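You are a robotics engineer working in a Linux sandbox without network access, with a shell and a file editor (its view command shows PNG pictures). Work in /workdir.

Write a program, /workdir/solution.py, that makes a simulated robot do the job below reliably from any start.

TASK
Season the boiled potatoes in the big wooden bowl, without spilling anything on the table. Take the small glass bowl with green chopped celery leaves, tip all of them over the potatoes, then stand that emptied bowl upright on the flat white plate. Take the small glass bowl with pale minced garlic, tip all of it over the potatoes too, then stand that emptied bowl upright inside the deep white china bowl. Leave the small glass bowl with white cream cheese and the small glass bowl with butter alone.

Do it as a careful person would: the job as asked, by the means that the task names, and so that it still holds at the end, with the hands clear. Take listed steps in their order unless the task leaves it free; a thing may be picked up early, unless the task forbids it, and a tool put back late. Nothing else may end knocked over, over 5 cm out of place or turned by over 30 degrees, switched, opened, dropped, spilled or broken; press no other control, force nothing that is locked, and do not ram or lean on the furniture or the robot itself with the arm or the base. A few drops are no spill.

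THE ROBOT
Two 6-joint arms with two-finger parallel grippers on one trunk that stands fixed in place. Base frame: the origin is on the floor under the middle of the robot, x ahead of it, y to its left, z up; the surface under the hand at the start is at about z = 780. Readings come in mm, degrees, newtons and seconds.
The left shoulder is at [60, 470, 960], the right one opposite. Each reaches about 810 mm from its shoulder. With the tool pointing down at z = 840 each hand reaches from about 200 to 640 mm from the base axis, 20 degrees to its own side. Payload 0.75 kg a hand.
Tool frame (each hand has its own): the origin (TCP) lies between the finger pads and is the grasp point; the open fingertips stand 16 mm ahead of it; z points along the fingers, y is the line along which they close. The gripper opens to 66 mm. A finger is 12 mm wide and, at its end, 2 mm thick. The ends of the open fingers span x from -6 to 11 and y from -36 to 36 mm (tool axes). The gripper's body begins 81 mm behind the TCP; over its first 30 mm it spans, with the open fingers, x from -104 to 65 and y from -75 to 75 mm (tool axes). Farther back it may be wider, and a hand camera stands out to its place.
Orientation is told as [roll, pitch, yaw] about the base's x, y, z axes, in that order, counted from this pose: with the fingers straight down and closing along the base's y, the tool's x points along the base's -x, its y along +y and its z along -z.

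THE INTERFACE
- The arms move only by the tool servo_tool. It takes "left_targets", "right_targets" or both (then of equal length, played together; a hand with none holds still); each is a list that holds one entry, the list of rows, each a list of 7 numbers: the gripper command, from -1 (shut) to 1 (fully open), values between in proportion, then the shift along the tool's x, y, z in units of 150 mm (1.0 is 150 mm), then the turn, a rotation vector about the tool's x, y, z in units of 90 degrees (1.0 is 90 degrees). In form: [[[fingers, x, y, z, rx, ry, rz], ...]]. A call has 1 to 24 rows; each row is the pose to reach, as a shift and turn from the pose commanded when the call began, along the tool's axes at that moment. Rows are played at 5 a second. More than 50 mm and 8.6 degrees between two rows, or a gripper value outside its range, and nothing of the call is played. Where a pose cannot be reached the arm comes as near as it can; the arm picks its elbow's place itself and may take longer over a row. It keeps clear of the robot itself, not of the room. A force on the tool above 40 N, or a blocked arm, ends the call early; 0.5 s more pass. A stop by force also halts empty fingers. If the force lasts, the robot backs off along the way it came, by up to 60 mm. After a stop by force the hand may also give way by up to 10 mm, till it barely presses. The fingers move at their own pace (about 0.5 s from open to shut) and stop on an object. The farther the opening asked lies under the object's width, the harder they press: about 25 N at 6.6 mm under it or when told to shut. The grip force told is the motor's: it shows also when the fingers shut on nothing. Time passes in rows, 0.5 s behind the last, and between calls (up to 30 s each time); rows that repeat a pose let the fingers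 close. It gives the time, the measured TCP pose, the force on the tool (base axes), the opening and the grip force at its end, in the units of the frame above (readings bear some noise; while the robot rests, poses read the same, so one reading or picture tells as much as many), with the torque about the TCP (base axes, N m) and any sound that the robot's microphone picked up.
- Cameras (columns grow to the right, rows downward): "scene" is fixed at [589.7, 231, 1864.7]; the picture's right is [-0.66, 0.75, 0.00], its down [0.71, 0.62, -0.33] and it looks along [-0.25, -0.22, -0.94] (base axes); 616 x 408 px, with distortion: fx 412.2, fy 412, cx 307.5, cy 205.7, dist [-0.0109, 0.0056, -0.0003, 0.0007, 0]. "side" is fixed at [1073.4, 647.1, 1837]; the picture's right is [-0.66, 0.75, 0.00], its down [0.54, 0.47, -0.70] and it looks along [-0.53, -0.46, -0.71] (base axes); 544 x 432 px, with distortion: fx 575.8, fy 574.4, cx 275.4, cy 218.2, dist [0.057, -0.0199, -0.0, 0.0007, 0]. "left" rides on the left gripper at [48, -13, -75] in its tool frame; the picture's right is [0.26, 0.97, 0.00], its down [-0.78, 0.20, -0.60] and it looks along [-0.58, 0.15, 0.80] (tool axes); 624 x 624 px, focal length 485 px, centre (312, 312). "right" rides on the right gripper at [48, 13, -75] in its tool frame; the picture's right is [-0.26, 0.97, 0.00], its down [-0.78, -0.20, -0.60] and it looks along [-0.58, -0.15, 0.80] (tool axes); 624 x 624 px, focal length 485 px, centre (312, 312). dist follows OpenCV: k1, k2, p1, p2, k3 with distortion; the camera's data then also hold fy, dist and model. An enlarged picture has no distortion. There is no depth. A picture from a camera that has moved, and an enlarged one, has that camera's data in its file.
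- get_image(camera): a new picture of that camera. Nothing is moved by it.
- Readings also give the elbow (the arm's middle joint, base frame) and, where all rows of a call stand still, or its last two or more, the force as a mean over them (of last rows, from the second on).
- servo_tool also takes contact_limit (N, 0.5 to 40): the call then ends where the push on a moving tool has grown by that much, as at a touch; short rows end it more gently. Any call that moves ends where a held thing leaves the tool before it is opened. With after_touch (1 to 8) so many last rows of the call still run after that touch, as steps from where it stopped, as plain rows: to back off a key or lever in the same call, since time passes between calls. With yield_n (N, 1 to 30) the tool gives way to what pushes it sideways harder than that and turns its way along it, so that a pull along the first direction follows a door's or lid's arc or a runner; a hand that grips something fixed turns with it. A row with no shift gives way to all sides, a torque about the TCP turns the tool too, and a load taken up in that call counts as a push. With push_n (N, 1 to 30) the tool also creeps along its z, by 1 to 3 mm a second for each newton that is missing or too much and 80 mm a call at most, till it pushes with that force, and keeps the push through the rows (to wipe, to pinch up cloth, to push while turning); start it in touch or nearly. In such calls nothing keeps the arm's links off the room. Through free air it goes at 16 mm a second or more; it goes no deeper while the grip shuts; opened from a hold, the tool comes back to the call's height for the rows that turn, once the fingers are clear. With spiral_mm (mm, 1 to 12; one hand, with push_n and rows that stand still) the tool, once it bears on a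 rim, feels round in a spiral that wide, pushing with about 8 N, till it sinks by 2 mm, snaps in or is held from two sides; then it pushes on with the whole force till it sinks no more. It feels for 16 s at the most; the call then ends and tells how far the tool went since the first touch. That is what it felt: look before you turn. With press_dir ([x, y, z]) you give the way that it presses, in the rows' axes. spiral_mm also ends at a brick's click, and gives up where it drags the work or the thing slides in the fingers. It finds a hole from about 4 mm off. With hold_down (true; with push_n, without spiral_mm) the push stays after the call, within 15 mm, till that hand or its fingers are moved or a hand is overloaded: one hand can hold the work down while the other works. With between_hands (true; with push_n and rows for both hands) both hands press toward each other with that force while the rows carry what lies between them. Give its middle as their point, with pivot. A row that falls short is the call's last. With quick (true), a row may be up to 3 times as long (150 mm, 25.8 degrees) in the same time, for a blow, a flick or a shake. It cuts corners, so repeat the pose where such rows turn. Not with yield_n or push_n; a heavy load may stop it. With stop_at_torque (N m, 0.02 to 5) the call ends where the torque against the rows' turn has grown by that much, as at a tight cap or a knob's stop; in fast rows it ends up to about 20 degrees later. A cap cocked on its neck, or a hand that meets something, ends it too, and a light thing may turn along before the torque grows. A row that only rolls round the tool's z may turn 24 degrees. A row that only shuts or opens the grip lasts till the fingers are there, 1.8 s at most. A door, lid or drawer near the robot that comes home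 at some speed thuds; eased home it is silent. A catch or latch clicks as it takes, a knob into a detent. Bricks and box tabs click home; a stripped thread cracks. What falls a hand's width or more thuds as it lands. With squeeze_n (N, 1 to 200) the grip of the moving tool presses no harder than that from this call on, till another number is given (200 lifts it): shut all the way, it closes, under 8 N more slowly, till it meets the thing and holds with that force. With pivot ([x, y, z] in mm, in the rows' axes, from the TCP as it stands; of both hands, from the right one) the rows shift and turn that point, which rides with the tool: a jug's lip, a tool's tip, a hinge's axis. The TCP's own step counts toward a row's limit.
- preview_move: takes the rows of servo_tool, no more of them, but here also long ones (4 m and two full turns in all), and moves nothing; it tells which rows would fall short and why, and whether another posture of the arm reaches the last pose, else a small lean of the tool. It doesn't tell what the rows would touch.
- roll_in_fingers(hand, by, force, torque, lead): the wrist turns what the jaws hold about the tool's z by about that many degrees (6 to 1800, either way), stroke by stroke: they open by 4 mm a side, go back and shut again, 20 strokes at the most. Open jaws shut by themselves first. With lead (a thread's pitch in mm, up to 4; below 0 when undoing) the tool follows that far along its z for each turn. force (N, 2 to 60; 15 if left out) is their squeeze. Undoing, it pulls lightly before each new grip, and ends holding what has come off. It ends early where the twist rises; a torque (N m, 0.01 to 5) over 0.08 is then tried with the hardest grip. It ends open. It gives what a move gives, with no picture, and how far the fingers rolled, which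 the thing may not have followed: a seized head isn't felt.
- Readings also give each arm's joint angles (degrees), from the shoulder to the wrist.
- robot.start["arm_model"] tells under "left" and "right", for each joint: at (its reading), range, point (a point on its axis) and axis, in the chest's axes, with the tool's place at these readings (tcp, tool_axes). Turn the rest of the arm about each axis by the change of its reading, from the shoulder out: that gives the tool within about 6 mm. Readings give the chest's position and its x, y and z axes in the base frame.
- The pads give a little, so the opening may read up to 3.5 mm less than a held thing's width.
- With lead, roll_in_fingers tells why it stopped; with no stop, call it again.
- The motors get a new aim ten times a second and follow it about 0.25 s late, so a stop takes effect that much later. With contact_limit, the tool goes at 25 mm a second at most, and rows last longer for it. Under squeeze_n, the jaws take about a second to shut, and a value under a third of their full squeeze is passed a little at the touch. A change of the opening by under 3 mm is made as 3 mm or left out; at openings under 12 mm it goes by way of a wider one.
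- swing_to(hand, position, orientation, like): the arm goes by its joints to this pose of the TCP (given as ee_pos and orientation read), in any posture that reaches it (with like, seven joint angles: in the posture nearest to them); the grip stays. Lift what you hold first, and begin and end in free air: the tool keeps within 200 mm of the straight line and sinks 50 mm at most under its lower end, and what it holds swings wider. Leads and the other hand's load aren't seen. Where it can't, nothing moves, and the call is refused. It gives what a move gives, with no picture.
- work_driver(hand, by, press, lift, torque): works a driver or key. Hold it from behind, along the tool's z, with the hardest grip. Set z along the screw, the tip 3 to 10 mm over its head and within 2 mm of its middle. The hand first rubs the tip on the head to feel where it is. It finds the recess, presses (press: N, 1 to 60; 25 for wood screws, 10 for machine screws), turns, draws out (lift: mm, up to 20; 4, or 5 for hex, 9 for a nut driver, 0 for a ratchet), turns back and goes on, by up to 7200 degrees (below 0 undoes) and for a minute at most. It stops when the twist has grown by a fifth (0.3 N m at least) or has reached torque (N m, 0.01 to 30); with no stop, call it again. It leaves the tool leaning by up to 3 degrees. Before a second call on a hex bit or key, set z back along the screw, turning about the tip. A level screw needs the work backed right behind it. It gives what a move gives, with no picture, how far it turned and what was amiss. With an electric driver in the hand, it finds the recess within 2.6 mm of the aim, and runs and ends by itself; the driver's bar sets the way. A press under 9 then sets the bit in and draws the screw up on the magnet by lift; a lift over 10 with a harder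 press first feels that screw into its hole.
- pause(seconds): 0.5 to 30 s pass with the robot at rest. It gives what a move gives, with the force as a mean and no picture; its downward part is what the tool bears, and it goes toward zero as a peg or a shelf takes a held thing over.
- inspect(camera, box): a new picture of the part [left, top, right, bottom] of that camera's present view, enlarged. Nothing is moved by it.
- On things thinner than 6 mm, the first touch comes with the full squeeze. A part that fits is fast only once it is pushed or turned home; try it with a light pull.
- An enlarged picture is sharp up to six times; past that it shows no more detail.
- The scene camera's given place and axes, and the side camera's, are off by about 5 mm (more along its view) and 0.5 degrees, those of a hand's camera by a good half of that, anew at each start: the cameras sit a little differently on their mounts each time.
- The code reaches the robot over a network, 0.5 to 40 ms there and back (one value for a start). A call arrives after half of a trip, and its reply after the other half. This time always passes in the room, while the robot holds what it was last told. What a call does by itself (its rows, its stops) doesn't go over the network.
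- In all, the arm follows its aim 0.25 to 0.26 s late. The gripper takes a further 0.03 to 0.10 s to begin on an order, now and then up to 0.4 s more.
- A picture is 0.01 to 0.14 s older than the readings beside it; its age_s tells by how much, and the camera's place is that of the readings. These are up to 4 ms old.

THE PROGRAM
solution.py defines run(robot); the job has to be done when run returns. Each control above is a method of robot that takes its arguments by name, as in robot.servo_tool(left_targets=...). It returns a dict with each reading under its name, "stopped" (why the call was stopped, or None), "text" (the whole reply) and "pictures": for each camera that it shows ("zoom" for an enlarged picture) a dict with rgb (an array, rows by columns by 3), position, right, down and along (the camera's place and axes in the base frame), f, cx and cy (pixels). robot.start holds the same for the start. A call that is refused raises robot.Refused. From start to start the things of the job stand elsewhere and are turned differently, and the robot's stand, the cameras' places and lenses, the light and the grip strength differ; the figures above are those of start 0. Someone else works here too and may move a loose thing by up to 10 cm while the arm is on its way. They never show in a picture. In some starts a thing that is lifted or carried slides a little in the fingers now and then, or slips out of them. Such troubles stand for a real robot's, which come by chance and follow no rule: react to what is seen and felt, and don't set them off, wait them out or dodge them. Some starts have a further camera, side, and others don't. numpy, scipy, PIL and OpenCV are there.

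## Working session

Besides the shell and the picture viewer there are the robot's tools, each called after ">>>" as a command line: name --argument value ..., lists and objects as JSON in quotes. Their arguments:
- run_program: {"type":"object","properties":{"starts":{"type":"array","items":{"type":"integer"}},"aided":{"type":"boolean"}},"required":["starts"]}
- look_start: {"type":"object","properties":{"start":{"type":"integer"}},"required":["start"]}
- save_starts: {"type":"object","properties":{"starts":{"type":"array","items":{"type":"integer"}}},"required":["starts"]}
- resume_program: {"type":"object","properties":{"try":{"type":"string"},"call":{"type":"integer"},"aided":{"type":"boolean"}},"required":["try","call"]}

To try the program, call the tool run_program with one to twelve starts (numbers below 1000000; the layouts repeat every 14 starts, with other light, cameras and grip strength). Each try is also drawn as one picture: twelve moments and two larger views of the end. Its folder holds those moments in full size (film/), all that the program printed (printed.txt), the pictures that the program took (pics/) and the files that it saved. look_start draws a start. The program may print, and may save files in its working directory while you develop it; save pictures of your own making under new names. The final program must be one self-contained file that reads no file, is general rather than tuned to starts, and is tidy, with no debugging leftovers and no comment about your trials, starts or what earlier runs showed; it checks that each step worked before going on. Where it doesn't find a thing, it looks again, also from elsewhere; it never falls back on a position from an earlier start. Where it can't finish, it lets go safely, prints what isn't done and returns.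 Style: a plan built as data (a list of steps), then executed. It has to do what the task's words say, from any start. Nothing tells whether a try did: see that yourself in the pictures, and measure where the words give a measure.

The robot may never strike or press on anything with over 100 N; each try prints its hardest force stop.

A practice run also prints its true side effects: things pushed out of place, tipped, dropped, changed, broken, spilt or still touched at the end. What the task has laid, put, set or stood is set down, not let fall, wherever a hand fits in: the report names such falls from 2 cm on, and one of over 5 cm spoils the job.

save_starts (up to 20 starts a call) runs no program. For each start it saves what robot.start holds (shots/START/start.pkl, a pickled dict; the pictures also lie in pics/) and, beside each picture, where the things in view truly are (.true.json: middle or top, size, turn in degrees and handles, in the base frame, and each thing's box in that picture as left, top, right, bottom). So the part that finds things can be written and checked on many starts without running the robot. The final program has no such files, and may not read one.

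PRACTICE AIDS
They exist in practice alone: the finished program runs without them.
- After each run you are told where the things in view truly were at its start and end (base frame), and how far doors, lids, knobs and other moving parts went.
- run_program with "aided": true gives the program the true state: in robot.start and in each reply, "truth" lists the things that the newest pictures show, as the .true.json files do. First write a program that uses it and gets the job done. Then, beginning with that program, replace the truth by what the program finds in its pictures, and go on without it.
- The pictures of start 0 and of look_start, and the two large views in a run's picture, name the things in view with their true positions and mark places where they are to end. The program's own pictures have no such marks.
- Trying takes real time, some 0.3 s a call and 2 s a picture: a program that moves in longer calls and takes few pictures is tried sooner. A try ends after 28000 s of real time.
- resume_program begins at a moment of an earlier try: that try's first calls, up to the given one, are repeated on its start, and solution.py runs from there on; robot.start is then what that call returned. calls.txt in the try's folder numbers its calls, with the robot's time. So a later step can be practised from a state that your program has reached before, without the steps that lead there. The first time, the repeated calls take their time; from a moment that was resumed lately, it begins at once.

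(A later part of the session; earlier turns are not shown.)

```bash
cd /workdir; cat dev/p1.py
```

```text
"""Season the potatoes from two small glass bowls, and stand each emptied bowl where it belongs.

A glass bowl is wider than the jaws, so it is pinched by its wall and emptied by rolling the wrist.
The fixed cameras tell roughly where things are; the hand's camera guides the last centimetres.
Lengths are in mm, angles in degrees, places in the base frame.
"""
from dataclasses import dataclass

import cv2
import numpy as np
from scipy.optimize import least_squares
from scipy.signal import fftconvolve
from scipy.spatial import Delaunay
from scipy.spatial.transform import Rotation


# ---------------------------------------------------------------- the things and the plan

TABLE = 780.0


@dataclass(frozen=True)
class Vessel:
    """A round vessel, known by the size of its rim and by what shows inside it.
    Its flat floor lies that high over the table, and leaves that much room round a glass bowl's foot."""
    name: str
    radius: float
    height: float
    inside: str
    floor: float = 0.0
    room: float = 0.0

    @property
    def rim_z(self):
        return TABLE + self.height


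CELERY = Vessel("celery bowl", 43.5, 41.0, "green")
GARLIC = Vessel("garlic bowl", 43.5, 41.0, "pale grains")
WOOD = Vessel("wooden bowl", 147.0, 84.0, "brown")
PLATE = Vessel("white plate", 99.0, 19.0, "white", floor=6.0, room=35.0)
CHINA = Vessel("china bowl", 74.0, 67.0, "white", floor=8.0, room=7.0)
JUG = Vessel("milk jug", 42.0, 41.0, "milk")
GLASS_RADIUS, GLASS_HEIGHT = CELERY.radius, CELERY.height
GLASS_FOOT = 25.0       # radius of a glass bowl's foot
GLASS_FLARE = 17.0      # lean of its wall
FILL_Z = TABLE + 20.0   # level of what it holds


@dataclass(frozen=True)
class Step:
    action: str
    glass: Vessel
    target: Vessel
    words: str


PLAN = [
    Step("take", CELERY, PLATE, "take the celery bowl"),
    Step("tip", CELERY, WOOD, "tip the celery over the potatoes"),
    Step("stand", CELERY, PLATE, "stand the celery bowl on the plate"),
    Step("take", GARLIC, CHINA, "take the garlic bowl"),
    Step("tip", GARLIC, WOOD, "tip the garlic over the potatoes"),
    Step("stand", GARLIC, CHINA, "stand the garlic bowl in the china bowl"),
    Step("check", CELERY, PLATE, "see that the celery bowl is still on the plate"),
    Step("check", GARLIC, CHINA, "see that the garlic bowl is still in the china bowl"),
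]


class Setback(Exception):
    """A step did not work out, and may be tried again."""


# ---------------------------------------------------------------- geometry

UP = np.array([0.0, 0.0, 1.0])
FLAT = np.array([1.0, 1.0, 0.0])
TOOL_DOWN = np.diag([-1.0, 1.0, -1.0])


def unit(v):
    return np.asarray(v, float) / np.linalg.norm(v)


def turn(vector):
    return Rotation.from_rotvec(np.asarray(vector, float), degrees=True).as_matrix()


def turn_vector(matrix):
    return Rotation.from_matrix(matrix).as_rotvec(degrees=True)


def heading(angle):
    return np.array([np.cos(np.radians(angle)), np.sin(np.radians(angle)), 0.0])


def bearing(v):
    return np.degrees(np.arctan2(v[1], v[0]))


def angle_between(a, b):
    return np.degrees(np.arccos(np.clip(unit(a) @ unit(b), -1, 1)))


def apart(a, b):
    """Distance of two places as seen from above."""
    return np.linalg.norm((np.asarray(a) - b)[..., :2], axis=-1)


def at_height(place, z):
    return np.array([place[0], place[1], z])


def spokes(normal, count):
    first = unit(np.cross([0.0, 1.0, 0.0] if abs(normal[1]) < 0.9 else [1.0, 0.0, 0.0], normal))
    angles = np.linspace(0, 2 * np.pi, count, endpoint=False)
    return np.outer(np.cos(angles), first) + np.outer(np.sin(angles), np.cross(normal, first))


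def subdivide(start, poses, stride, twist):
    """Poses (place, axes) that lead from start through the given ones in small steps."""
    steps = []
    for (p0, r0), (p1, r1) in zip([start] + poses, poses):
        w = turn_vector(r0.T @ r1)
        n = max(1, int(np.ceil(max(np.linalg.norm(p1 - p0) / stride, np.linalg.norm(w) / twist))))
        steps += [(p0 + (p1 - p0) * k / n, r0 @ turn(w * k / n)) for k in range(1, n + 1)]
    return steps


# ---------------------------------------------------------------- reading pictures

class View:
    """A picture and the camera that took it; shift corrects the camera's place, in its own axes."""

    def __init__(self, picture, shift=(0.0, 0.0, 0.0), white=None):
        self.rgb = np.asarray(picture["rgb"], np.float32)
        self.axes = np.array([picture["right"], picture["down"], picture["along"]], float)
        self.place = np.asarray(picture["position"], float) + np.asarray(shift) @ self.axes
        self.focal = np.array([picture["f"], picture.get("fy", picture["f"])], float)
        self.centre = np.array([picture["cx"], picture["cy"]], float)
        self.dist = np.asarray(picture.get("dist", np.zeros(5)), float)
        self.size = np.array(self.rgb.shape[1::-1])
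        self.white = self.colour_cast() if white is None else white
        self.masked = np.zeros(self.rgb.shape[:2], np.uint8)

    def colour_cast(self):
        pixels = self.rgb.reshape(-1, 3)[::3] + 1
        top = pixels.max(1)
        greys = pixels[(pixels.min(1) > 0.72 * top) & (top > 50) & (top < 250)]
        if len(greys) < 100:
            return np.ones(3, np.float32)
        greys = greys[greys.mean(1) >= np.median(greys.mean(1))]
        return np.median(greys / greys.mean(1, keepdims=True), 0)

    def project(self, points):
        seen = (np.asarray(points, float) - self.place) @ self.axes.T
        depth = np.maximum(seen[..., 2], 1e-3)
        x, y = np.clip(seen[..., 0] / depth, -3, 3), np.clip(seen[..., 1] / depth, -3, 3)
        k1, k2, p1, p2, k3 = self.dist
        r2 = np.minimum(x * x + y * y, 1.5)
        gain = 1 + r2 * (k1 + r2 * (k2 + r2 * k3))
        u = x * gain + 2 * p1 * x * y + p2 * (r2 + 2 * x * x)
        v = y * gain + 2 * p2 * x * y + p1 * (r2 + 2 * y * y)
        return np.stack([u, v], -1) * self.focal + self.centre - 0.5

    def pixel_size(self, place):
        return np.linalg.norm(place - self.place) / self.focal[0]

    def mask(self, outline):
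        cv2.fillPoly(self.masked, [np.rint(outline).astype(np.int32)], 1)

    def mask_fingers(self, place, axes, gap):
        """Hide the part of a hand's picture that nearly shut fingers take up."""
        side = np.array([[14.5, gap / 2 + 26, -30.0], [6.7, gap / 2 + 2, 18.0]])
        uv = self.project(place + np.concatenate([side * [1, -1, 1], side[::-1]]) @ axes.T)
        width, height = self.size
        self.mask([[0, uv[0, 1] - 20], *uv, [width, uv[-1, 1] - 20], [width, height], [0, height]])

    def sample(self, points, blur=0.0):
        """The colours at a grid of places, and which of these places are in view."""
        uv = self.project(points).astype(np.float32)
        image = cv2.GaussianBlur(self.rgb, (0, 0), blur) if blur > 0.3 else self.rgb
        colours = cv2.remap(image, uv[..., 0], uv[..., 1], cv2.INTER_LINEAR, borderMode=cv2.BORDER_REPLICATE)
        free = cv2.remap(self.masked, uv[..., 0], uv[..., 1], cv2.INTER_NEAREST) == 0
        return colours, free & ((uv >= 1) & (uv <= self.size - 2)).all(-1)

    def plan(self, centre, half, step):
        """A level square about centre, as seen from straight above: places, colours, in view."""
        ticks = np.arange(-half, half + step / 2, step)
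        grid = centre + np.stack(np.meshgrid(ticks, ticks, 0.0), -1)[:, :, 0]
        return (grid, *self.sample(grid, 0.4 * step / self.pixel_size(centre)))


def colour_mask(kind, image, white):
    """Where a plan shows that kind of stuff; pale grains show at a step of 1 mm."""
    image = (image + 4) / white
    level = np.log(image.mean(-1))
    tint = np.log(cv2.GaussianBlur(image, (0, 0), 1.5))
    yellow, red = (tint[..., 0] + tint[..., 1]) / 2 - tint[..., 2], tint[..., 0] - tint[..., 1]
    grain = cv2.GaussianBlur(np.abs(level - cv2.GaussianBlur(level, (0, 0), 1.6)), (0, 0), 1.5)
    return {
        "green": (yellow > 0.35) & (red < 0.03),
        "pale grains": (yellow > 0.06) & (yellow < 0.28) & (np.abs(red) < 0.08) & (grain > 0.03) & (level > np.log(70)),
        "brown": (yellow > 0.35) & (red > 0.25),
        "white": (np.abs(yellow) < 0.2) & (np.abs(red) < 0.12) & (level > np.log(55)),
        "milk": (np.abs(yellow) < 0.12) & (grain < 0.015) & (level > np.log(130)),
        "purple": (yellow < -0.12) & (red > 0.06) & (level > np.log(45)),
    }[kind]


def share_within(mask, outer, inner=0.0):
    """For each pixel, the share of the mask in a ring about it."""
    ticks = np.arange(-int(outer), int(outer) + 1)
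    distance = np.hypot(*np.meshgrid(ticks, ticks))
    kernel = ((distance <= outer) & (distance >= inner)).astype(float)
    return fftconvolve(mask.astype(float), kernel / kernel.sum(), mode="same")


def edge_field(image, valid, floor=0.08):
    """Edges as complex numbers: twice their direction, and a strength that levels off at 1."""
    level = np.sqrt(cv2.GaussianBlur(image, (0, 0), 0.8) + 10)
    slope = (cv2.Sobel(level, cv2.CV_32F, 1, 0) + 1j * cv2.Sobel(level, cv2.CV_32F, 0, 1)) / 8
    field = (slope ** 2).mean(-1) / ((np.abs(slope) ** 2).mean(-1) + floor ** 2)
    return field * cv2.erode(valid.astype(np.uint8), np.ones((5, 5), np.uint8))


def ring_scores(field, radius, width):
    """For each pixel, the share of a circle about it along which edges run."""
    reach = int(radius + 3 * width + 1)
    ticks = np.arange(-reach, reach + 1)
    offset = ticks[None, :] + 1j * ticks[:, None]
    weight = np.exp(-0.5 * ((np.abs(offset) - radius) / width) ** 2)
    kernel = weight * np.exp(-2j * np.angle(offset)) / weight.sum()
    return fftconvolve(field, kernel.astype(np.complex64), mode="same").real


def peak(scores, grid):
    at = np.unravel_index(scores.argmax(), scores.shape)
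    return float(scores[at]), grid[at]


def match_vessel(view, vessel, guess, reach, step=2.0, least=1.0):
    """Score and middle of the best rim of a large vessel within reach of guess.
    A rim is judged by the part that is in view, as long as that is the least share of it."""
    grid, image, valid = view.plan(guess, reach + vessel.radius + 10, step)
    radius = vessel.radius / step
    scores = ring_scores(edge_field(image, valid), radius, 0.9)
    scores /= np.maximum(share_within(valid, radius + 1, radius - 1), least)
    band = (0.95 * radius, 0.7 * radius)
    inside = share_within(colour_mask(vessel.inside, image, view.white) & valid, *band)
    inside /= np.maximum(share_within(valid, *band), least / 2)
    return peak(scores * np.clip(inside / 0.4, 0, 1) * (apart(grid, guess) <= reach), grid)


def match_filling(view, glass, guess, reach, wood):
    """Share and middle of the patch outside the wooden bowl that looks most like that bowl's filling."""
    grid, image, valid = view.plan(at_height(guess, FILL_Z), reach + 25, 1.0)
    share = share_within(colour_mask(glass.inside, image, view.white) & valid, 22)
    return peak(share * (apart(grid, guess) <= reach) * (apart(grid, wood) > WOOD.radius), grid)


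def match_ring(view, guess, reach):
    """Score and middle of the best ring of a glass bowl's size, in a picture from afar."""
    grid, image, valid = view.plan(guess, reach + GLASS_RADIUS + 8, 1.0)
    scores = ring_scores(edge_field(image, valid), GLASS_RADIUS - 1, 1.0)
    return peak(scores * (apart(grid, guess) <= reach), grid)


def match_glass(view, guess, reach, spread):
    """Score and middle of a level glass rim in a close picture; its apparent size gives its distance."""
    step = 0.6
    grid, image, valid = view.plan(guess, reach + GLASS_RADIUS * (1 + spread) + 8, step)
    field = edge_field(image, valid)
    near = np.linalg.norm(grid - guess, axis=-1) <= reach
    radii = np.arange(1 - spread, 1 + spread + 0.06, 0.018) * GLASS_RADIUS
    rings = [ring_scores(field, r / step - 1.2, 1.3) for r in radii]
    best = (0.0, guess)
    for radius, ring, beyond in zip(radii, rings, rings[3:]):
        score, centre = peak((ring - 0.6 * np.maximum(beyond, 0)) * near, grid)
        if score > best[0]:
            best = (score, view.place + (centre - view.place) * GLASS_RADIUS / radius)
    return best


def leftovers(view, glass, rim):
    """Area, in square mm, of the filling that shows in a glass bowl that stands on something white."""
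    grid, image, valid = view.plan(rim - GLASS_HEIGHT / 2 * UP, 2 * GLASS_RADIUS, 0.5)
    outline = view.project(np.concatenate([rim + (GLASS_RADIUS + 2) * spokes(UP, 40),
                                           rim - GLASS_HEIGHT * UP + GLASS_FOOT * spokes(UP, 40)]))
    inside = Delaunay(outline).find_simplex(view.project(grid)) >= 0
    image = cv2.GaussianBlur(image, (0, 0), 1.5) + 4
    tint = np.log(image / np.median(image[inside & valid], 0))
    yellow, red = (tint[..., 0] + tint[..., 1]) / 2 - tint[..., 2], tint[..., 0] - tint[..., 1]
    bits = (yellow > 0.3) & (red < 0.03) if glass.inside == "green" else (yellow > 0.07) & (red < 0.4 * yellow)
    return cv2.erode((bits & inside & valid).astype(np.uint8), np.ones((5, 5), np.uint8)).sum() / 4


def trace_rim(view, centre, normal, window):
    """Points of the outermost clear edge near a glass rim, on up to 120 spokes."""
    rays = spokes(normal, 600)
    pixel = view.pixel_size(centre)
    radii = GLASS_RADIUS + np.arange(-window - 2 * pixel, window + 2 * pixel, pixel / 2)
    strip, valid = view.sample(centre + radii[:, None, None] * rays)
    level = cv2.GaussianBlur(np.sqrt(strip + 10), (0, 0), sigmaX=2.0, sigmaY=1.4)
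    across, along = (np.sqrt((np.gradient(level, axis=axis) ** 2).mean(-1)) for axis in (0, 1))
    along *= (pixel / 2) / (2 * np.pi * GLASS_RADIUS / len(rays))
    points = []
    for k in range(0, len(rays), 5):
        g = across[:, k]
        edges = [i for i in range(3, len(g) - 3)
                 if g[i - 1] <= g[i] > g[i + 1] and g[i] > max(0.03, 0.35 * g.max(), 2 * along[i, k])]
        if edges and valid[:, k].all():
            points.append(centre + radii[edges[-1]] * rays[k])
    return np.array(points).reshape(-1, 3)


def fit_rim(view, circle, x, usual, slack):
    """Refine the numbers x from which circle makes a glass rim's middle and axis, keeping them about
    within slack of usual; gives the share of the rim that was traced, and the numbers."""
    def misses(x, rays):
        centre, normal = circle(x)
        hits = view.place + rays * (((centre - view.place) @ normal) / (rays @ normal))[:, None]
        return np.linalg.norm(hits - centre, axis=1) - GLASS_RADIUS

    def residuals(x, rays, scale):
        miss = misses(x, rays) / scale
        return np.concatenate([np.sign(miss) * np.sqrt(np.log1p(miss ** 2)), (x - usual) / slack])

    for window in (3.0, 2.0, 1.2):
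        rays = trace_rim(view, *circle(x), window) - view.place
        if len(rays) < 12:
            return 0.0, x
        x = least_squares(residuals, x, args=(rays, 0.2 * window)).x
    return np.sum(np.abs(misses(x, rays)) < 0.42) / 120, x


def fit_glass(view, centre, slack):
    """Refine the rim of a standing glass bowl: the share of it that was traced, its middle and its axis.
    Its height (mm) and tilt (degrees) stay about within slack."""
    def circle(x):
        return centre + x[:3], turn([x[3], x[4], 0.0]) @ UP

    share, x = fit_rim(view, circle, np.zeros(5), np.zeros(5), np.array([30.0, 30.0, slack, slack, slack]))
    return (share, *circle(x))


def rim_scores(view, circles):
    """For each glass rim (middle, axis), the share of it along which the picture's edges run."""
    field = edge_field(view.rgb, view.masked == 0)
    field = cv2.GaussianBlur(field.real, (0, 0), 3.0) + 1j * cv2.GaussianBlur(field.imag, (0, 0), 3.0)
    uv = view.project([centre + (GLASS_RADIUS - 0.8) * spokes(axis, 72) for centre, axis in circles])
    run = (np.roll(uv, 1, axis=1) - np.roll(uv, -1, axis=1)) @ [1, 1j]
    u, v = np.moveaxis(np.clip(np.rint(uv), 0, view.size - 1).astype(int), -1, 0)
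    return ((-field[v, u] * np.exp(-2j * np.angle(run))).real * ((uv >= 0) & (uv < view.size)).all(-1)).mean(1)


# Outline edges near the tip of one open finger, in tool axes; the other finger mirrors them.
FINGER_EDGES = np.array([[[-2.9, 33.0, 16.0], [6.7, 33.0, 16.0]],
                         [[-2.9, 33.0, 16.0], [-14.4, 33.0, -35.0]],
                         [[6.7, 34.6, 16.0], [12.3, 50.7, -15.0]]])


def match_fingers(picture, place, axes):
    """Score and shift of a hand's camera on its mount, from where it shows the open fingers."""
    view = View(picture)
    edges = np.concatenate([FINGER_EDGES, FINGER_EDGES * [1, -1, 1]])
    t = np.linspace(0.06, 0.94, 24)[:, None]
    seen = (place + (edges[:, None, 0] * (1 - t) + edges[:, None, 1] * t) @ axes.T - view.place) @ view.axes.T

    def pixels(shifts):
        d = seen - shifts[..., None, None, :]
        return d[..., :2] / d[..., 2:] * view.focal + view.centre - 0.5

    runs = np.diff(pixels(np.zeros(3))[:, [0, -1]], axis=1)[:, 0]
    field = edge_field(view.rgb, view.masked == 0, 0.15)
    aligned = [(-field * np.exp(-2j * np.arctan2(run[1], run[0]))).real for run in runs]
    score, shift = 0.0, np.zeros(3)
    for blur, ticks in ((2.5, np.linspace(-11, 11, 31)), (1.0, np.linspace(-1.2, 1.2, 13))):
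        shifts = shift + np.stack(np.meshgrid(ticks, ticks, ticks), -1).reshape(-1, 3)
        uv = np.clip(np.rint(pixels(shifts)).astype(int), 0, view.size - 1)
        scores = [cv2.GaussianBlur(m, (0, 0), blur)[uv[:, k, :, 1], uv[:, k, :, 0]].mean(-1) for k, m in enumerate(aligned)]
        score, shift = peak(np.mean(scores, 0), shifts)
    return score, shift
```

```bash
cd /workdir; cat dev/p2.py
```

```text
# ---------------------------------------------------------------- the arms

JAW_SPAN = 66.0
PARKED = np.array([-30.0, 5.0, 75.0, 0.0, 100.0, 60.0])
SAG = 20.0        # how far a rising hand stays under its command
STIFFNESS = 1.2   # N for each mm that a hand is kept from its command


class Linkage:
    """Kinematics of one arm: turntable, shoulder, elbow and a spherical wrist."""

    def __init__(self, model, chest, sense):
        points = np.array(model["point"]) + chest
        self.sense = sense
        self.shoulder = points[1]
        self.upper = np.linalg.norm(points[3] - points[1])
        self.fore = np.linalg.norm(points[5] - points[3])
        self.hand = np.linalg.norm(np.array(model["tcp"]) + chest - points[5])
        lean = bearing((points[3] - points[1]) @ np.stack([UP, heading(sense * model["at"][0])], 1))
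        self.crank = lean - model["at"][1]
        self.limits = np.delete(np.array(model["range"]), 2, 0)

    @staticmethod
    def forearm_axes(azimuth, rise):
        ahead = heading(azimuth) * np.cos(np.radians(rise)) + UP * np.sin(np.radians(rise))
        left = heading(azimuth + 90)
        return np.stack([np.cross(left, ahead), left, ahead], 1)

    def pose(self, q):
        azimuth, lean = self.sense * q[0], np.radians(q[1] + self.crank)
        elbow = self.shoulder + self.upper * (heading(azimuth) * np.sin(lean) + UP * np.cos(lean))
        forearm = self.forearm_axes(azimuth, 90 - q[1] - q[2])
        wrist = Rotation.from_euler("ZYZ", [self.sense * q[3], q[4], self.sense * q[5]], degrees=True)
        axes = forearm @ wrist.as_matrix()
        return elbow + self.fore * forearm[:, 2] + self.hand * axes[:, 2], axes

    def wrist(self, place, axes):
        """The wrist's place relative to the shoulder."""
        return place - self.hand * axes[:, 2] - self.shoulder

    def joints(self, place, axes):
        """Joint angles with the elbow up and the wrist bent forward; None beyond reach."""
        wrist = self.wrist(place, axes)
        out, span = np.hypot(*wrist[:2]), np.linalg.norm(wrist)
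        if not 60 < span < self.upper + self.fore - 2:
            return None
        lean = np.arctan2(out, wrist[2]) - np.arccos((self.upper ** 2 + span ** 2 - self.fore ** 2) / (2 * self.upper * span))
        rise = np.degrees(np.arctan2(wrist[2] - self.upper * np.cos(lean), out - self.upper * np.sin(lean)))
        m = self.forearm_axes(bearing(wrist), rise).T @ axes
        shoulder = np.degrees(lean) - self.crank
        return np.array([self.sense * bearing(wrist), shoulder, 90 - shoulder - rise, self.sense * bearing(m[:, 2]),
                         angle_between(m[:, 2], UP), self.sense * bearing([-m[2, 0], m[2, 1]])])

    def margin(self, poses):
        """Degrees that a run of close poses keeps from limits and singular postures; below 0 it fails."""
        q = [self.joints(*pose) for pose in poses]
        if any(row is None for row in q):
            return -1.0
        q = np.array(q)
        if np.abs(np.diff(q, axis=0)).max(initial=0) > 45:
            return -1.0
        return min((q - self.limits[:, 0]).min() - 6, (self.limits[:, 1] - q).min() - 6, q[:, 4].min() - 12, q[:, 2].min() - 12)


class Arm:
    """One arm with its hand and camera. It keeps both the pose it read last and the pose it was told."""

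    def __init__(self, robot, side):
        self.robot, self.side = robot, side
        self.sense = 1 if side == "right" else -1
        self.linkage = Linkage(robot.start["arm_model"][side], np.array(robot.start["chest position"]), self.sense)
        self.trim = np.eye(3)  # turn from the hand's axes as they are read to its true ones
        self.read(robot.start)
        self.told = self.pose
        self.gap = JAW_SPAN
        self.mount_score, self.mount_shift = 0.0, np.zeros(3)
        self.rise = 0.0  # how much higher things are for this arm than they truly are

    def read(self, reply):
        self.place = np.array(reply[self.side + "_ee_pos"], float)
        self.axes = Rotation.from_euler("xyz", reply[self.side + "_orientation"], degrees=True).as_matrix() @ TOOL_DOWN @ self.trim
        self.joints = np.delete(np.array(reply[self.side + "_joint angles"], float), 2)
        self.force = np.array(reply[self.side + "_wrist_force"], float)
        self.opening = reply[self.side + "_opening"]

    @property
    def pose(self):
        return self.place, self.axes

    def play(self, poses):
        """Play the poses, one a row."""
        for first in range(0, len(poses), 24):
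            part = poses[first:first + 24]
            place, axes = self.told
            rows = [[2 * self.gap / JAW_SPAN - 1, *(self.trim @ axes.T @ (p - place) / 150).tolist(),
                     *(self.trim @ turn_vector(axes.T @ r) / 90).tolist()] for p, r in part]
            reply = self.robot.servo_tool(**{self.side + "_targets": [rows]})
            self.read(reply)
            self.told = self.pose if reply["stopped"] else part[-1]
            if reply["stopped"]:
                raise Setback(f"the {self.side} arm was stopped: {reply['stopped']}")

    def follow(self, poses, stride=25.0, twist=7.0):
        self.play(subdivide(self.told, poses, stride, twist))

    def shift(self, offset, stride=25.0):
        self.follow([(self.told[0] + offset, self.told[1])], stride)

    def steer(self, place, axes, stride=12.0):
        """Bring the pose as read to this one, allowing for how far the arm now trails its command."""
        self.follow([(self.told[0] + place - self.place, axes @ self.axes.T @ self.told[1])], stride)

    def swing(self, joints):
        """Go by the joints to a posture, in an arch over the table."""
        shares = np.linspace(0, 1, int(np.abs(joints - self.joints).max() / 2) + 2)[1:]
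        arch = np.array([0, -min(10.0, np.abs(joints - self.joints).max() / 6), 0, 0, 0, 0])
        fine = [self.linkage.pose(self.joints + s * (joints - self.joints) + np.sin(np.pi * s) * arch) for s in shares]
        fine = [(place, axes @ self.trim) for place, axes in fine]
        poses = [self.told]
        for pose, following in zip(fine, fine[1:] + [None]):
            if following is None or len(subdivide(poses[-1], [following], 40.0, 8.0)) > 1:
                poses.append(pose)
        self.follow(poses[1:], 40.0, 8.0)

    def swing_to(self, place, axes):
        joints = self.linkage.joints(place, axes @ self.trim.T)
        if joints is None:
            raise Setback(f"the {self.side} arm can't reach there")
        self.swing(joints)

    def park(self):
        """Swing aside, out of the fixed cameras' view of the table."""
        if np.abs(self.joints - PARKED).max() > 12:
            self.gap = JAW_SPAN
            self.swing(PARKED)

    def rest(self, rows):
        self.play([self.told] * rows)

    def resistance(self):
        """Grows, in mm of spring, as something keeps the hand from sinking."""
        return (self.place[2] - self.told[0][2] + self.force[2] / STIFFNESS) / 2

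    def set_jaws(self, gap):
        self.gap = gap
        self.rest(4)

    def calibrate(self, picture):
        """Learn how the camera sits on its mount, if this picture shows the open fingers better than any before."""
        score, shift = match_fingers(picture, *self.pose)
        if score > max(self.mount_score, 0.3):
            self.mount_score, self.mount_shift = score, shift

    def level(self, seen_up):
        """Correct the hand's axes by a thing that stands upright but looks tilted; gives the correcting turn."""
        correction = turn(np.degrees(np.cross(seen_up, UP)))
        change = self.axes.T @ correction @ self.axes
        self.trim, self.axes, self.told = self.trim @ change, self.axes @ change, (self.told[0], self.told[1] @ change)
        return correction

    def look(self):
        picture = dict(self.robot.get_image(camera=self.side)["pictures"][self.side])
        correction = self.axes @ self.trim @ self.axes.T
        picture["position"] = self.place + correction @ (picture["position"] - self.place)
        picture.update({axis: correction @ picture[axis] for axis in ("right", "down", "along")})
        if self.mount_score < 0.5 and self.opening > JAW_SPAN - 1:
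            self.calibrate(picture)
        return View(picture, self.mount_shift)


# ---------------------------------------------------------------- planning the poses

# Corner points of the hand behind the fingers, in tool axes: finger roots, rail, both camera housings, wrist.
HAND_BODY = np.array([[x, y * sense, z] for sense in (1, -1) for x, y, z in (
    (-20, 40, -65), (35, 40, -65), (-22, 75, -81), (25, 75, -81), (-22, 75, -111), (25, 75, -111), (-22, 38, -81),
    (65, 25, -75), (65, 25, -111), (-63, 22, -105), (-104, 22, -93), (-113, 22, -116), (-85, 22, -135),
    (-35, 35, -150), (35, 35, -150), (-35, 35, -200), (35, 35, -200))], float)
# Points on the backs of the fingers, as they stand when they come and go.
FINGER_BACKS = np.array([[x, y * sense, z] for sense in (1, -1) for x in (-12, 12) for y, z in ((34, -28), (39, -58))], float)
STAND_FRONT, STAND_TOP = 175.0, 840.0  # the shelf that bears the arms
GRIP_DEPTH = 10.0                      # of the grasp point under the rim
HOVER, NEAR = 105.0, 45.0              # heights over the grasp from which the hand looks
LIP = 25.0                             # of a glass bowl's lowest point over the wooden bowl's rim
FULL_TILT = 140.0                      # at which nothing stays in a glass bowl


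def clearance(points, obstacles):
    """Least distance of points from the table, the stand and upright cylinders (x, y, radius, top)."""
    room = min(points[:, 2].min() - TABLE,
               np.hypot(np.maximum(points[:, 0] - STAND_FRONT, 0), np.maximum(points[:, 2] - STAND_TOP, 0)).min())
    for x, y, radius, top in obstacles:
        beside, above = apart(points, np.array([x, y, 0.0])) - radius, points[:, 2] - top
        outside = np.hypot(np.maximum(beside, 0), np.maximum(above, 0))
        room = min(room, np.where(outside > 0, outside, np.maximum(beside, above)).min())
    return room


def hand_clearance(place, axes, obstacles):
    return clearance(place + np.concatenate([HAND_BODY, FINGER_BACKS]) @ axes.T, obstacles)


def carry_height(start, end, obstacles):
    """Height of a glass rim at which the bowl clears what stands along its way."""
    way = np.linspace(start, end, 30)
    tops = [top for x, y, radius, top in obstacles if apart(way, np.array([x, y, 0.0])).min() < radius + GLASS_RADIUS + 25]
    return max(tops + [TABLE + 60]) + GLASS_HEIGHT + 30


class Grip:
    """A pinch of a glass bowl's wall. The fingers point straight down the wall, so that the pads lie flat on it
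    and the squeeze can't twist the bowl. They reach to depth; the other numbers allow for a bowl that sits askew."""

    def __init__(self, sense, depth=GRIP_DEPTH, flare=GLASS_FLARE, slant=0.0, aside=0.0):
        self.sense, self.depth = sense, depth
        self.numbers = np.array([depth, flare, slant, aside], float)
        flare, slant, wall = np.radians([flare, slant, GLASS_FLARE])
        ahead, outward = heading(0), heading(-90 * sense)
        down = -UP * np.cos(flare) - outward * np.sin(flare)
        z = down * np.cos(slant) + ahead * np.sin(slant)
        x = ahead * np.cos(slant) - down * np.sin(slant)
        self.level = np.stack([x, np.cross(z, x), z], 1)  # tool axes for a level bowl, camera toward the base's x
        pinched = outward * (GLASS_RADIUS - 2.5 + aside - depth * np.sin(wall)) - UP * depth * np.cos(wall)
        self.centre, self.axis = -pinched @ self.level, UP @ self.level  # of the rim, in tool axes

    def as_seen(self, view, place, axes):
        """The share of the rim that a hand's picture shows, and the grip that fits it."""
        def circle(numbers):
            grip = Grip(self.sense, *numbers)
            return grip.rim(place, axes), axes @ grip.axis

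        usual = np.array([0.0, GLASS_FLARE, 0.0, 0.0])
        trials = usual + np.stack(np.meshgrid(np.arange(-16, 20, 1.0), (-3, 0, 3), (-4, 0, 4), (-1.5, 0, 1.5)), -1).reshape(-1, 4)
        best = peak(rim_scores(view, [circle(trial) for trial in trials]), trials)[1]
        share, numbers = fit_rim(view, circle, best, usual + [best[0], 0, 0, 0], np.array([3.0, 1.5, 1.5, 0.7]))
        return share, Grip(self.sense, *numbers)

    def upright(self, rim, azimuth):
        """The hand's pose for an upright bowl at rim, with the camera's side toward azimuth."""
        return self.holding(rim, turn(UP * azimuth) @ self.level)

    def holding(self, rim, axes):
        return rim - axes @ self.centre, axes

    def overlooking(self, rim, azimuth):
        """The pose from which the camera sees a standing bowl between the open fingers."""
        axes = turn(UP * azimuth) @ self.level
        return rim - axes @ [-27.0, -6.0 * self.sense, HOVER + 5], axes

    def rim(self, place, axes):
        return place + axes @ self.centre

    def azimuth(self, axes):
        return bearing((axes @ self.level.T)[:, 0])


def choose_azimuth(arm, grip, rim, obstacles, start=None):
    """The best azimuth for an upright bowl at rim, with the fingers about on its near side; None if there is none."""
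    toward = bearing(rim - arm.linkage.shoulder)
    best = (-np.inf, None)
    for swerve in range(-160, -15, 5):
        azimuth = toward + arm.sense * swerve
        low, high = grip.upright(rim, azimuth), grip.overlooking(rim, azimuth)
        way = subdivide(start, [high], 30.0, 8.0) if start else [high]
        margin = arm.linkage.margin(way + subdivide(high, [low], 30.0, 8.0))
        room = hand_clearance(*low, obstacles)
        if margin >= 0 and room >= -5:
            best = max(best, (min(room, 22) + min(margin, 15) - 0.1 * abs(swerve + 80), azimuth))
    return best[1]


def pour_poses(arm, grip, aim, azimuth, spin, obstacles):
    """Poses that turn the bowl over with its lip above aim, and how far the stream falls short of aim.
    The fingers come to point toward azimuth, and the bowl spins under them, so that nothing runs past them."""
    poses, shortfall = [], 0.0
    for tilt in FULL_TILT * np.linspace(0, 1, 25) ** 1.3:
        spun = spin * (1 - np.exp(-tilt / 38))
        axes = turn(heading(azimuth - 90) * tilt) @ turn(UP * (azimuth - arm.sense * (90 + spun))) @ grip.level
        axis = axes @ grip.axis
        slope = np.hypot(*axis[:2])
        hang = max(GLASS_RADIUS * slope, GLASS_HEIGHT * axis[2] + (GLASS_FOOT + 6) * slope)
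        rim = aim + UP * (LIP + hang + 1.5 * SAG * max(axis[2], 0)) - FLAT * axis * (10 + GLASS_RADIUS * axis[2])
        place = rim - axes @ grip.centre
        for _ in range(3):
            place = place + UP * max(0.0, 25 - hand_clearance(place, axes, obstacles))
        wrist = arm.linkage.wrist(place, axes)
        reach = np.sqrt(max((arm.linkage.upper + arm.linkage.fore - 45) ** 2 - wrist[2] ** 2, 0))
        short = max(0.0, np.hypot(*wrist[:2]) - reach)
        poses.append((place - short * unit(FLAT * wrist), axes))
        shortfall = max(shortfall, short - 1.5 * max(0.0, 65 - tilt))
    return poses, shortfall


def choose_pour(arm, grip, aim, obstacles, start):
    """The best run of poses from an upright bowl to one turned over above aim; None if there is none."""
    toward = bearing(aim - arm.linkage.shoulder)
    best = (-np.inf, None)
    for swerve in (20, 28, 36, 44):
        for spin in (175, 150, 125):
            poses, shortfall = pour_poses(arm, grip, aim, toward + arm.sense * swerve, spin, obstacles)
            margin = arm.linkage.margin(subdivide(start, poses[:1], 30.0, 8.0) + poses)
            merit = min(margin, 10) - 0.3 * shortfall - 0.1 * poses[-3][0][2] + 0.1 * spin
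            if margin >= 0 and shortfall < 80 and merit > best[0]:
                best = (merit, poses)
    return best[1]
```

```bash
cd /workdir; cat dev/p3.py
```

```text
# ---------------------------------------------------------------- finding things

TABLE_MIDDLE = np.array([480.0, 20.0, TABLE])
TILES = [np.array([x, y, FILL_Z]) for x in (360.0, 640.0) for y in (-300.0, 30.0, 360.0)]
LOOKOUTS = [np.array([280.0, y, 1110.0]) for y in (100.0, 330.0)]


class Scene:
    """Where the middles of the rims are, as the fixed cameras tell."""

    def __init__(self, robot, arms):
        self.robot, self.arms = robot, arms
        self.cameras = [name for name in ("scene", "side") if name in robot.start["pictures"]]
        self.places = {}
        self.bystanders = []     # spoon and jug as cylinders, with x and y counted from the wooden bowl
        self.bias = np.zeros(3)  # from a place in these pictures to the same place for the hands

    def look(self, camera):
        return View(self.robot.get_image(camera=camera)["pictures"][camera])

    def enlarge(self, camera, wide, centre, half):
        corners = wide.project(centre + 1.1 * half * spokes(UP, 12))
        low = np.clip(corners.min(0), 0, wide.size - 20)
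        high = np.clip(corners.max(0), low + 20, wide.size)
        reply = self.robot.inspect(camera=camera, box=[int(v) for v in (*low, *high)])
        return View(reply["pictures"]["zoom"], white=wide.white)

    def hand_views(self):
        """Pictures that the free hands take from high over the table."""
        for arm in self.arms:
            for lookout in LOOKOUTS if arm.gap > 0 else []:
                arm.swing_to(lookout * [1, -arm.sense, 1], TOOL_DOWN)
                view = arm.look()
                arm.park()
                yield view, TABLE_MIDDLE, 520

    def wide_views(self):
        for camera in self.cameras:
            yield self.look(camera), TABLE_MIDDLE, 520
        yield from self.hand_views()

    def close_views(self, tiles):
        for camera in self.cameras:
            wide = self.look(camera)
            for tile in tiles:
                yield self.enlarge(camera, wide, tile, 215), tile, 200
        yield from self.hand_views()

    def find_vessels(self, vessels):
        missing = list(vessels)
        for view, centre, reach in self.wide_views():
            for vessel in list(missing):
                score, place = match_vessel(view, vessel, at_height(centre, vessel.rim_z), reach)
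                if score > 0.66:
                    self.places[vessel] = place
                    missing.remove(vessel)
                    if vessel is WOOD:
                        self.bystanders = self.find_bystanders(view, place) or self.bystanders
            if not missing:
                return
        raise Setback(f"the {missing[0].name} isn't to be seen")

    @staticmethod
    def find_bystanders(view, wood):
        """The spoon that leans in the wooden bowl, and the jug beside it."""
        grid, image, valid = view.plan(wood + 25 * UP, 260, 2.0)
        spoon = (grid - wood)[colour_mask("purple", image, view.white) & valid]
        cells = np.unique(np.round(spoon[:, :2] / 15), axis=0) * 15
        found = [(x, y, 16.0, WOOD.rim_z + 10 + 0.6 * np.clip(np.hypot(x, y) - WOOD.radius, -50, 75)) for x, y in cells]
        score, jug = match_vessel(view, JUG, at_height(wood, JUG.rim_z), 260)
        return found + ([(*(jug - wood)[:2], 100.0, TABLE + 120)] if score > 0.55 else [])

    def find_filled(self, glass, hint):
        for view, centre, reach in self.close_views(sorted(TILES, key=lambda tile: apart(tile, hint))):
            share, patch = match_filling(view, glass, centre, reach, self.places[WOOD])
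            if share > 0.6:
                score, place = match_ring(view, at_height(patch, glass.rim_z), 25)
                if score > 0.45:
                    self.places[glass] = place
                    return
        raise Setback(f"the {glass.name} isn't to be seen")

    def find_emptied(self, glass, hint, reach):
        for view, _, _ in self.close_views([hint]):
            score, place = match_ring(view, hint, reach)
            if score > 0.4:
                self.places[glass] = place
                return
        raise Setback(f"the emptied {glass.name} isn't to be seen")

    def still_there(self, vessel):
        """Whether a vessel that a hand partly hides shows where it was."""
        for camera in self.cameras:
            score, place = match_vessel(self.look(camera), vessel, self.places[vessel], 120)
            if score > 0.3:
                return apart(place, self.places[vessel]) < (15 if camera == self.cameras[0] else 35)
        return False

    def offset(self, arm):
        return self.bias + arm.rise * UP

    def place(self, vessel, arm):
        return self.places[vessel] + self.offset(arm)

    def obstacles(self, arm, *but):
        """All that stands about, as cylinders (x, y, radius, top) where that arm will meet them."""
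        wood = self.places[WOOD]
        cylinders = [(*place[:2], vessel.radius + 2, place[2]) for vessel, place in self.places.items() if vessel not in but]
        cylinders += [(wood[0] + x, wood[1] + y, radius, top) for x, y, radius, top in self.bystanders]
        return np.array(cylinders) + np.insert(self.offset(arm), 2, 0.0)


# ---------------------------------------------------------------- doing the steps

WIDE_GAP, SLIM_GAP, NARROW_GAP = 34.0, 16.0, 7.0  # openings of the jaws on the way in and out
EMPTY_JAWS = 1.0                                  # a glass wall keeps them wider than this
SAFE_DEPTH = 1.0                                  # a shallower pinch is renewed before tipping
ATTEMPTS = 6


@dataclass
class Bowl:
    """How far the work on one glass bowl has got."""
    arm: Arm = None
    grip: Grip = None          # while it is held
    origin: np.ndarray = None  # where the hand took it from
    takings: int = 0
    tippings: int = 0
    emptied: bool = False
    stood: bool = False
    checked: bool = False


class Job:
    def __init__(self, robot):
        self.arms = [Arm(robot, side) for side in ("right", "left")]
        for arm in self.arms:
            if arm.side in robot.start["pictures"]:
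                arm.calibrate(robot.start["pictures"][arm.side])
        self.scene = Scene(robot, self.arms)
        self.bowls = {step.glass: Bowl() for step in PLAN}

    def due(self, step):
        bowl = self.bowls[step.glass]
        done = {"take": bowl.grip is not None or bowl.stood, "tip": bowl.emptied, "stand": bowl.stood, "check": bowl.checked}
        return not done[step.action]

    # ---- take

    def take(self, step):
        glass, target, bowl, scene = step.glass, step.target, self.bowls[step.glass], self.scene
        before = scene.places.get(glass)
        for arm in self.arms:
            arm.park()
        scene.find_vessels([WOOD, PLATE, CHINA])
        if bowl.tippings:
            scene.find_emptied(glass, at_height(before, glass.rim_z), 110)
        else:
            scene.find_filled(glass, scene.places[target] if before is None else before)
        seen = scene.places[glass]
        arm = bowl.arm = min(self.arms, key=lambda a: sum(apart(a.linkage.shoulder, scene.places[v]) for v in (glass, target)))
        housed = apart(seen, scene.places[target]) < target.radius - GLASS_FOOT
        guess = scene.place(glass, arm) + housed * target.floor * UP
        grip = Grip(arm.sense)
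        azimuth = choose_azimuth(arm, grip, guess, scene.obstacles(arm, glass, target if housed else None))
        if azimuth is None:
            raise Setback(f"there is no room for the hand at the {glass.name}")
        arm.gap = JAW_SPAN
        arm.swing_to(*grip.overlooking(guess, azimuth))

        rim, axis = self.spot_glass(arm.look(), guess, 50)
        seen_twice = before is not None and apart(before, seen) < 6
        if apart(rim, guess) > 28 and not seen_twice:
            raise Setback(f"the {glass.name} isn't where it was seen")
        rim = arm.place + arm.level(axis) @ (rim - arm.place)
        rim = self.pinch(arm, azimuth, rim, tight=housed and target.room < 15)
        if not bowl.tippings:
            scene.bias, arm.rise = FLAT * (rim - seen), rim[2] - glass.rim_z
        bowl.grip, bowl.origin = Grip(arm.sense, rim[2] - arm.place[2]), rim
        bowl.takings += 1
        self.regard(bowl)

    @staticmethod
    def spot_glass(view, guess, reach, height_known=False):
        """The middle and axis of a standing glass bowl's rim, as a hand's camera shows it."""
        score, centre = match_glass(view, guess, reach, 0.0 if height_known else 0.12)
        share, centre, axis = fit_glass(view, centre, 0.4 if height_known else 8.0)
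        if score < 0.2 or share < 0.25 or angle_between(axis, UP) > 14:
            raise Setback("no upright glass bowl shows under the hand")
        return centre, axis

    def pinch(self, arm, azimuth, rim, tight):
        """Come down with a finger on either side of the wall, and shut them; gives the rim's last place.
        The jaws narrow while their tips are above the filling, so that none of it gets between them and the wall."""
        grip = Grip(arm.sense, flare=GLASS_FLARE - 6 * tight)

        def come_to(*heights):
            place, axes = grip.upright(rim, azimuth)
            for height in heights:
                arm.steer(place - height * axes[:, 2], axes)
            return place, axes

        arm.gap = WIDE_GAP
        come_to(NEAR + 20, NEAR)
        rim = self.spot_glass(arm.look(), rim, 14, height_known=True)[0]
        arm.gap = SLIM_GAP if tight else WIDE_GAP
        come_to(NEAR - 15, 15)
        rim = self.spot_glass(arm.look(), rim, 10, height_known=True)[0]
        place, axes = grip.upright(rim, azimuth)
        if abs((place - arm.place) @ axes[:, 1]) > 5:
            come_to(13)
        arm.set_jaws(NARROW_GAP)
        come_to(6, 0)
        arm.set_jaws(0.0)
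        if not EMPTY_JAWS < arm.opening < NARROW_GAP or arm.place[2] > place[2] + 8:
            raise Setback("the fingers didn't get the glass bowl's wall")
        return rim

    @staticmethod
    def regard(bowl):
        """See how deep the bowl sits in the fingers now; gives the picture with hand and bowl masked out."""
        arm = bowl.arm
        if arm.opening < EMPTY_JAWS:
            raise Setback("the glass bowl has slipped out of the fingers")
        view = arm.look()
        share, seen = bowl.grip.as_seen(view, *arm.pose)
        if share > 0.15:
            bowl.grip = Grip(arm.sense, seen.depth)
        view.mask_fingers(*arm.pose, arm.opening)
        view.mask(view.project(bowl.grip.rim(*arm.pose) + (GLASS_RADIUS + 2) * spokes(arm.axes @ bowl.grip.axis, 60)))
        return view

    def carry(self, glass, place, axes):
        """Take the bowl to that pose of the hand, above what stands between."""
        bowl = self.bowls[glass]
        arm, grip = bowl.arm, bowl.grip
        start, end = grip.rim(*arm.pose), grip.rim(place, axes)
        height = carry_height(start, end, self.scene.obstacles(arm, glass)) + SAG
        first = grip.upright(at_height(start, max(height, start[2])), grip.azimuth(arm.axes))
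        arm.follow([first, (place + max(0.0, height - end[2]) * UP, axes), (place, axes)], stride=25.0, twist=7.0)

    def look_from_aside(self, glass, vessel):
        """Hold the bowl aside, so that the fixed cameras can find that vessel anew; tells whether it has moved."""
        bowl, before = self.bowls[glass], self.scene.places[vessel]
        arm = bowl.arm
        aside = at_height(arm.linkage.shoulder + 470 * heading(-5 * arm.sense), TABLE + 200)
        self.carry(glass, *bowl.grip.upright(aside, -65 * arm.sense))
        self.scene.find_vessels([vessel])
        return apart(before, self.scene.places[vessel]) > 8

    def put_back(self, glass):
        bowl = self.bowls[glass]
        arm = bowl.arm
        azimuth = choose_azimuth(arm, bowl.grip, bowl.origin, self.scene.obstacles(arm, glass), arm.pose)
        azimuth = bowl.grip.azimuth(arm.axes) if azimuth is None else azimuth
        self.carry(glass, *bowl.grip.upright(bowl.origin + NEAR * UP, azimuth))
        self.regard(bowl)
        self.scene.places[glass] = self.set_down(bowl, bowl.origin, azimuth, leeway=NEAR) - self.scene.offset(arm)

    # ---- tip

    def tip(self, step):
        glass, bowl, scene = step.glass, self.bowls[step.glass], self.scene
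        arm = bowl.arm
        poses = choose_pour(arm, bowl.grip, scene.place(step.target, arm), scene.obstacles(arm, glass), arm.pose)
        if poses is None:
            raise Setback(f"the arm can't tip the {glass.name} over the potatoes")
        self.carry(glass, *poses[0])
        self.regard(bowl)
        if bowl.grip.depth < SAFE_DEPTH and bowl.takings < 3:
            self.put_back(glass)
            raise Setback(f"the {glass.name} has slid in the fingers")
        if not scene.still_there(step.target):
            self.look_from_aside(glass, step.target)
            raise Setback(f"the {step.target.name} wasn't where it had been seen")
        try:
            arm.follow(poses, stride=20.0, twist=7.0)
            place, axes = poses[-1]
            arm.play([(place + lift * UP, axes) for lift in (0, 0, 14, -6, 14, -6, 14, 0, 0)])
            bowl.tippings += 1
            bowl.emptied = True
        finally:
            reached = np.argmin([np.linalg.norm(turn_vector(arm.axes.T @ axes)) for _, axes in poses])
            arm.follow(poses[reached::-1], stride=30.0, twist=8.4)

    # ---- stand

    def stand(self, step):
        glass, target, bowl, scene = step.glass, step.target, self.bowls[step.glass], self.scene
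        arm = bowl.arm
        seat = (target.floor + GLASS_HEIGHT - target.height) * UP
        goal = scene.place(target, arm)
        azimuth = choose_azimuth(arm, bowl.grip, goal + seat, scene.obstacles(arm, glass, target), arm.pose)
        if azimuth is None:
            raise Setback(f"there is no room for the hand at the {target.name}")
        leaning = turn(-28 * heading(azimuth + 90)) @ bowl.grip.upright(goal, azimuth)[1]
        lookout = bowl.grip.holding(at_height(goal, TABLE + arm.rise + 150), leaning)
        self.carry(glass, *lookout)
        score, seen = match_vessel(self.regard(bowl), target, goal, 40, step=1.0, least=0.22)
        if score > 0.45:
            goal = seen
        elif self.look_from_aside(glass, target):
            raise Setback(f"the {target.name} wasn't where it had been seen")
        else:
            self.carry(glass, *lookout)
            self.regard(bowl)
        arm.steer(*bowl.grip.upright(goal + (GLASS_HEIGHT + 15) * UP, azimuth), stride=20.0)
        rim = self.set_down(bowl, goal + seat, azimuth, tight=target.room < 15)
        scene.places[glass] = rim - scene.offset(arm)

        view = arm.look()
        rim = self.spot_glass(view, rim, 30)[0]
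        score, seen = match_vessel(view, target, at_height(goal, rim[2] - seat[2]), 40, step=1.0, least=0.3)
        if score > 0.45 and apart(rim, seen) > target.room + 12 and bowl.takings < 4:
            raise Setback(f"the {glass.name} stands off the middle of the {target.name}")
        if leftovers(view, glass, rim) > 1e9 and bowl.tippings < 2:
            bowl.emptied = False
            raise Setback(f"something is left in the {glass.name}")
        bowl.stood = True

    @staticmethod
    def set_down(bowl, rim, azimuth, tight=False, leeway=20.0):
        """Lower the bowl till it bears, at most leeway too high, let go and draw the fingers out; gives the rim's place.
        Where it is tight, the hand leans in over the bowl."""
        arm, grip = bowl.arm, bowl.grip
        place, axes = grip.upright(rim, azimuth)
        if tight:
            inward = unit(FLAT * (rim - place))
            lean = turn(5 * np.cross(UP, inward))
            edge = rim - GLASS_HEIGHT * UP + GLASS_FOOT * inward
            place, axes = edge + lean @ (place - edge) + 2 * inward, lean @ axes
        for height in (30, 16):
            arm.steer(place + height * UP, axes, stride=10.0)
        free = [min(arm.resistance(), 6.0)]
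        while arm.resistance() < np.median(free) + 4.2:
            free.append(arm.resistance())
            if len(free) > 12:
                raise Setback("the glass bowl met nothing to stand on")
            arm.shift(-4 * UP)
        if arm.place[2] > place[2] + leeway:
            raise Setback("the glass bowl met something too soon")
        rim = grip.rim(*arm.pose)
        arm.shift((arm.resistance() - np.median(free)) * UP)
        bowl.grip = None
        Job.withdraw(arm)
        arm.steer(*grip.overlooking(rim, azimuth), stride=20.0)
        return rim

    @staticmethod
    def withdraw(arm):
        """Open the jaws a little and draw them back along the fingers, then open them wide."""
        arm.set_jaws(max(arm.gap, SLIM_GAP))
        arm.shift(-(SAG + NEAR + 10) * arm.axes[:, 2], stride=10.0)
        arm.gap = JAW_SPAN

    # ---- check

    def check(self, step):
        bowl, scene = self.bowls[step.glass], self.scene
        for arm in self.arms:
            arm.park()
        scene.find_vessels([step.target])
        seat = at_height(scene.places[step.target], step.glass.rim_z + step.target.floor)
        try:
            scene.find_emptied(step.glass, seat, step.target.room + 20)
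        except Setback:
            bowl.stood = False
            raise
        bowl.checked = True

    # ---- when something has gone wrong

    def recover(self, step):
        """Note a bowl that has got away, and bring an empty hand up into free air."""
        bowl = self.bowls[step.glass]
        arm = bowl.arm
        if arm is None:
            return
        if bowl.grip is not None and arm.opening < EMPTY_JAWS:
            self.scene.places[step.glass] = at_height(bowl.grip.rim(*arm.pose) - self.scene.bias, step.glass.rim_z)
            bowl.grip = None
        if bowl.grip is None and arm.gap < JAW_SPAN:
            self.withdraw(arm)
            arm.shift((HOVER - NEAR) * UP)

    def clear_hands(self):
        """Put a bowl that is still held back where it came from, and swing the arms aside."""
        for glass, bowl in self.bowls.items():
            if bowl.grip is not None:
                self.put_back(glass)
        for arm in self.arms:
            arm.park()


def attempt(robot, action, *arguments):
    """Run an action; print what went wrong with it and tell whether it worked."""
    try:
        action(*arguments)
        return True
    except (Setback, robot.Refused) as trouble:
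        print(f"Trouble: {trouble}.")
        return False


def run(robot):
    job = Job(robot)
    failures = dict.fromkeys(PLAN, 0)
    while (step := next(filter(job.due, PLAN), None)) is not None:
        if attempt(robot, getattr(job, step.action), step):
            continue
        failures[step] += 1
        attempt(robot, job.recover, step)
        if failures[step] >= ATTEMPTS:
            for _ in range(3):
                if attempt(robot, job.clear_hands):
                    break
                attempt(robot, job.recover, step)
            print("Not done: " + "; ".join(s.words for s in PLAN if job.due(s)) + ".")
            return
    print("Both bowls are emptied over the potatoes and stand in their places.")
```

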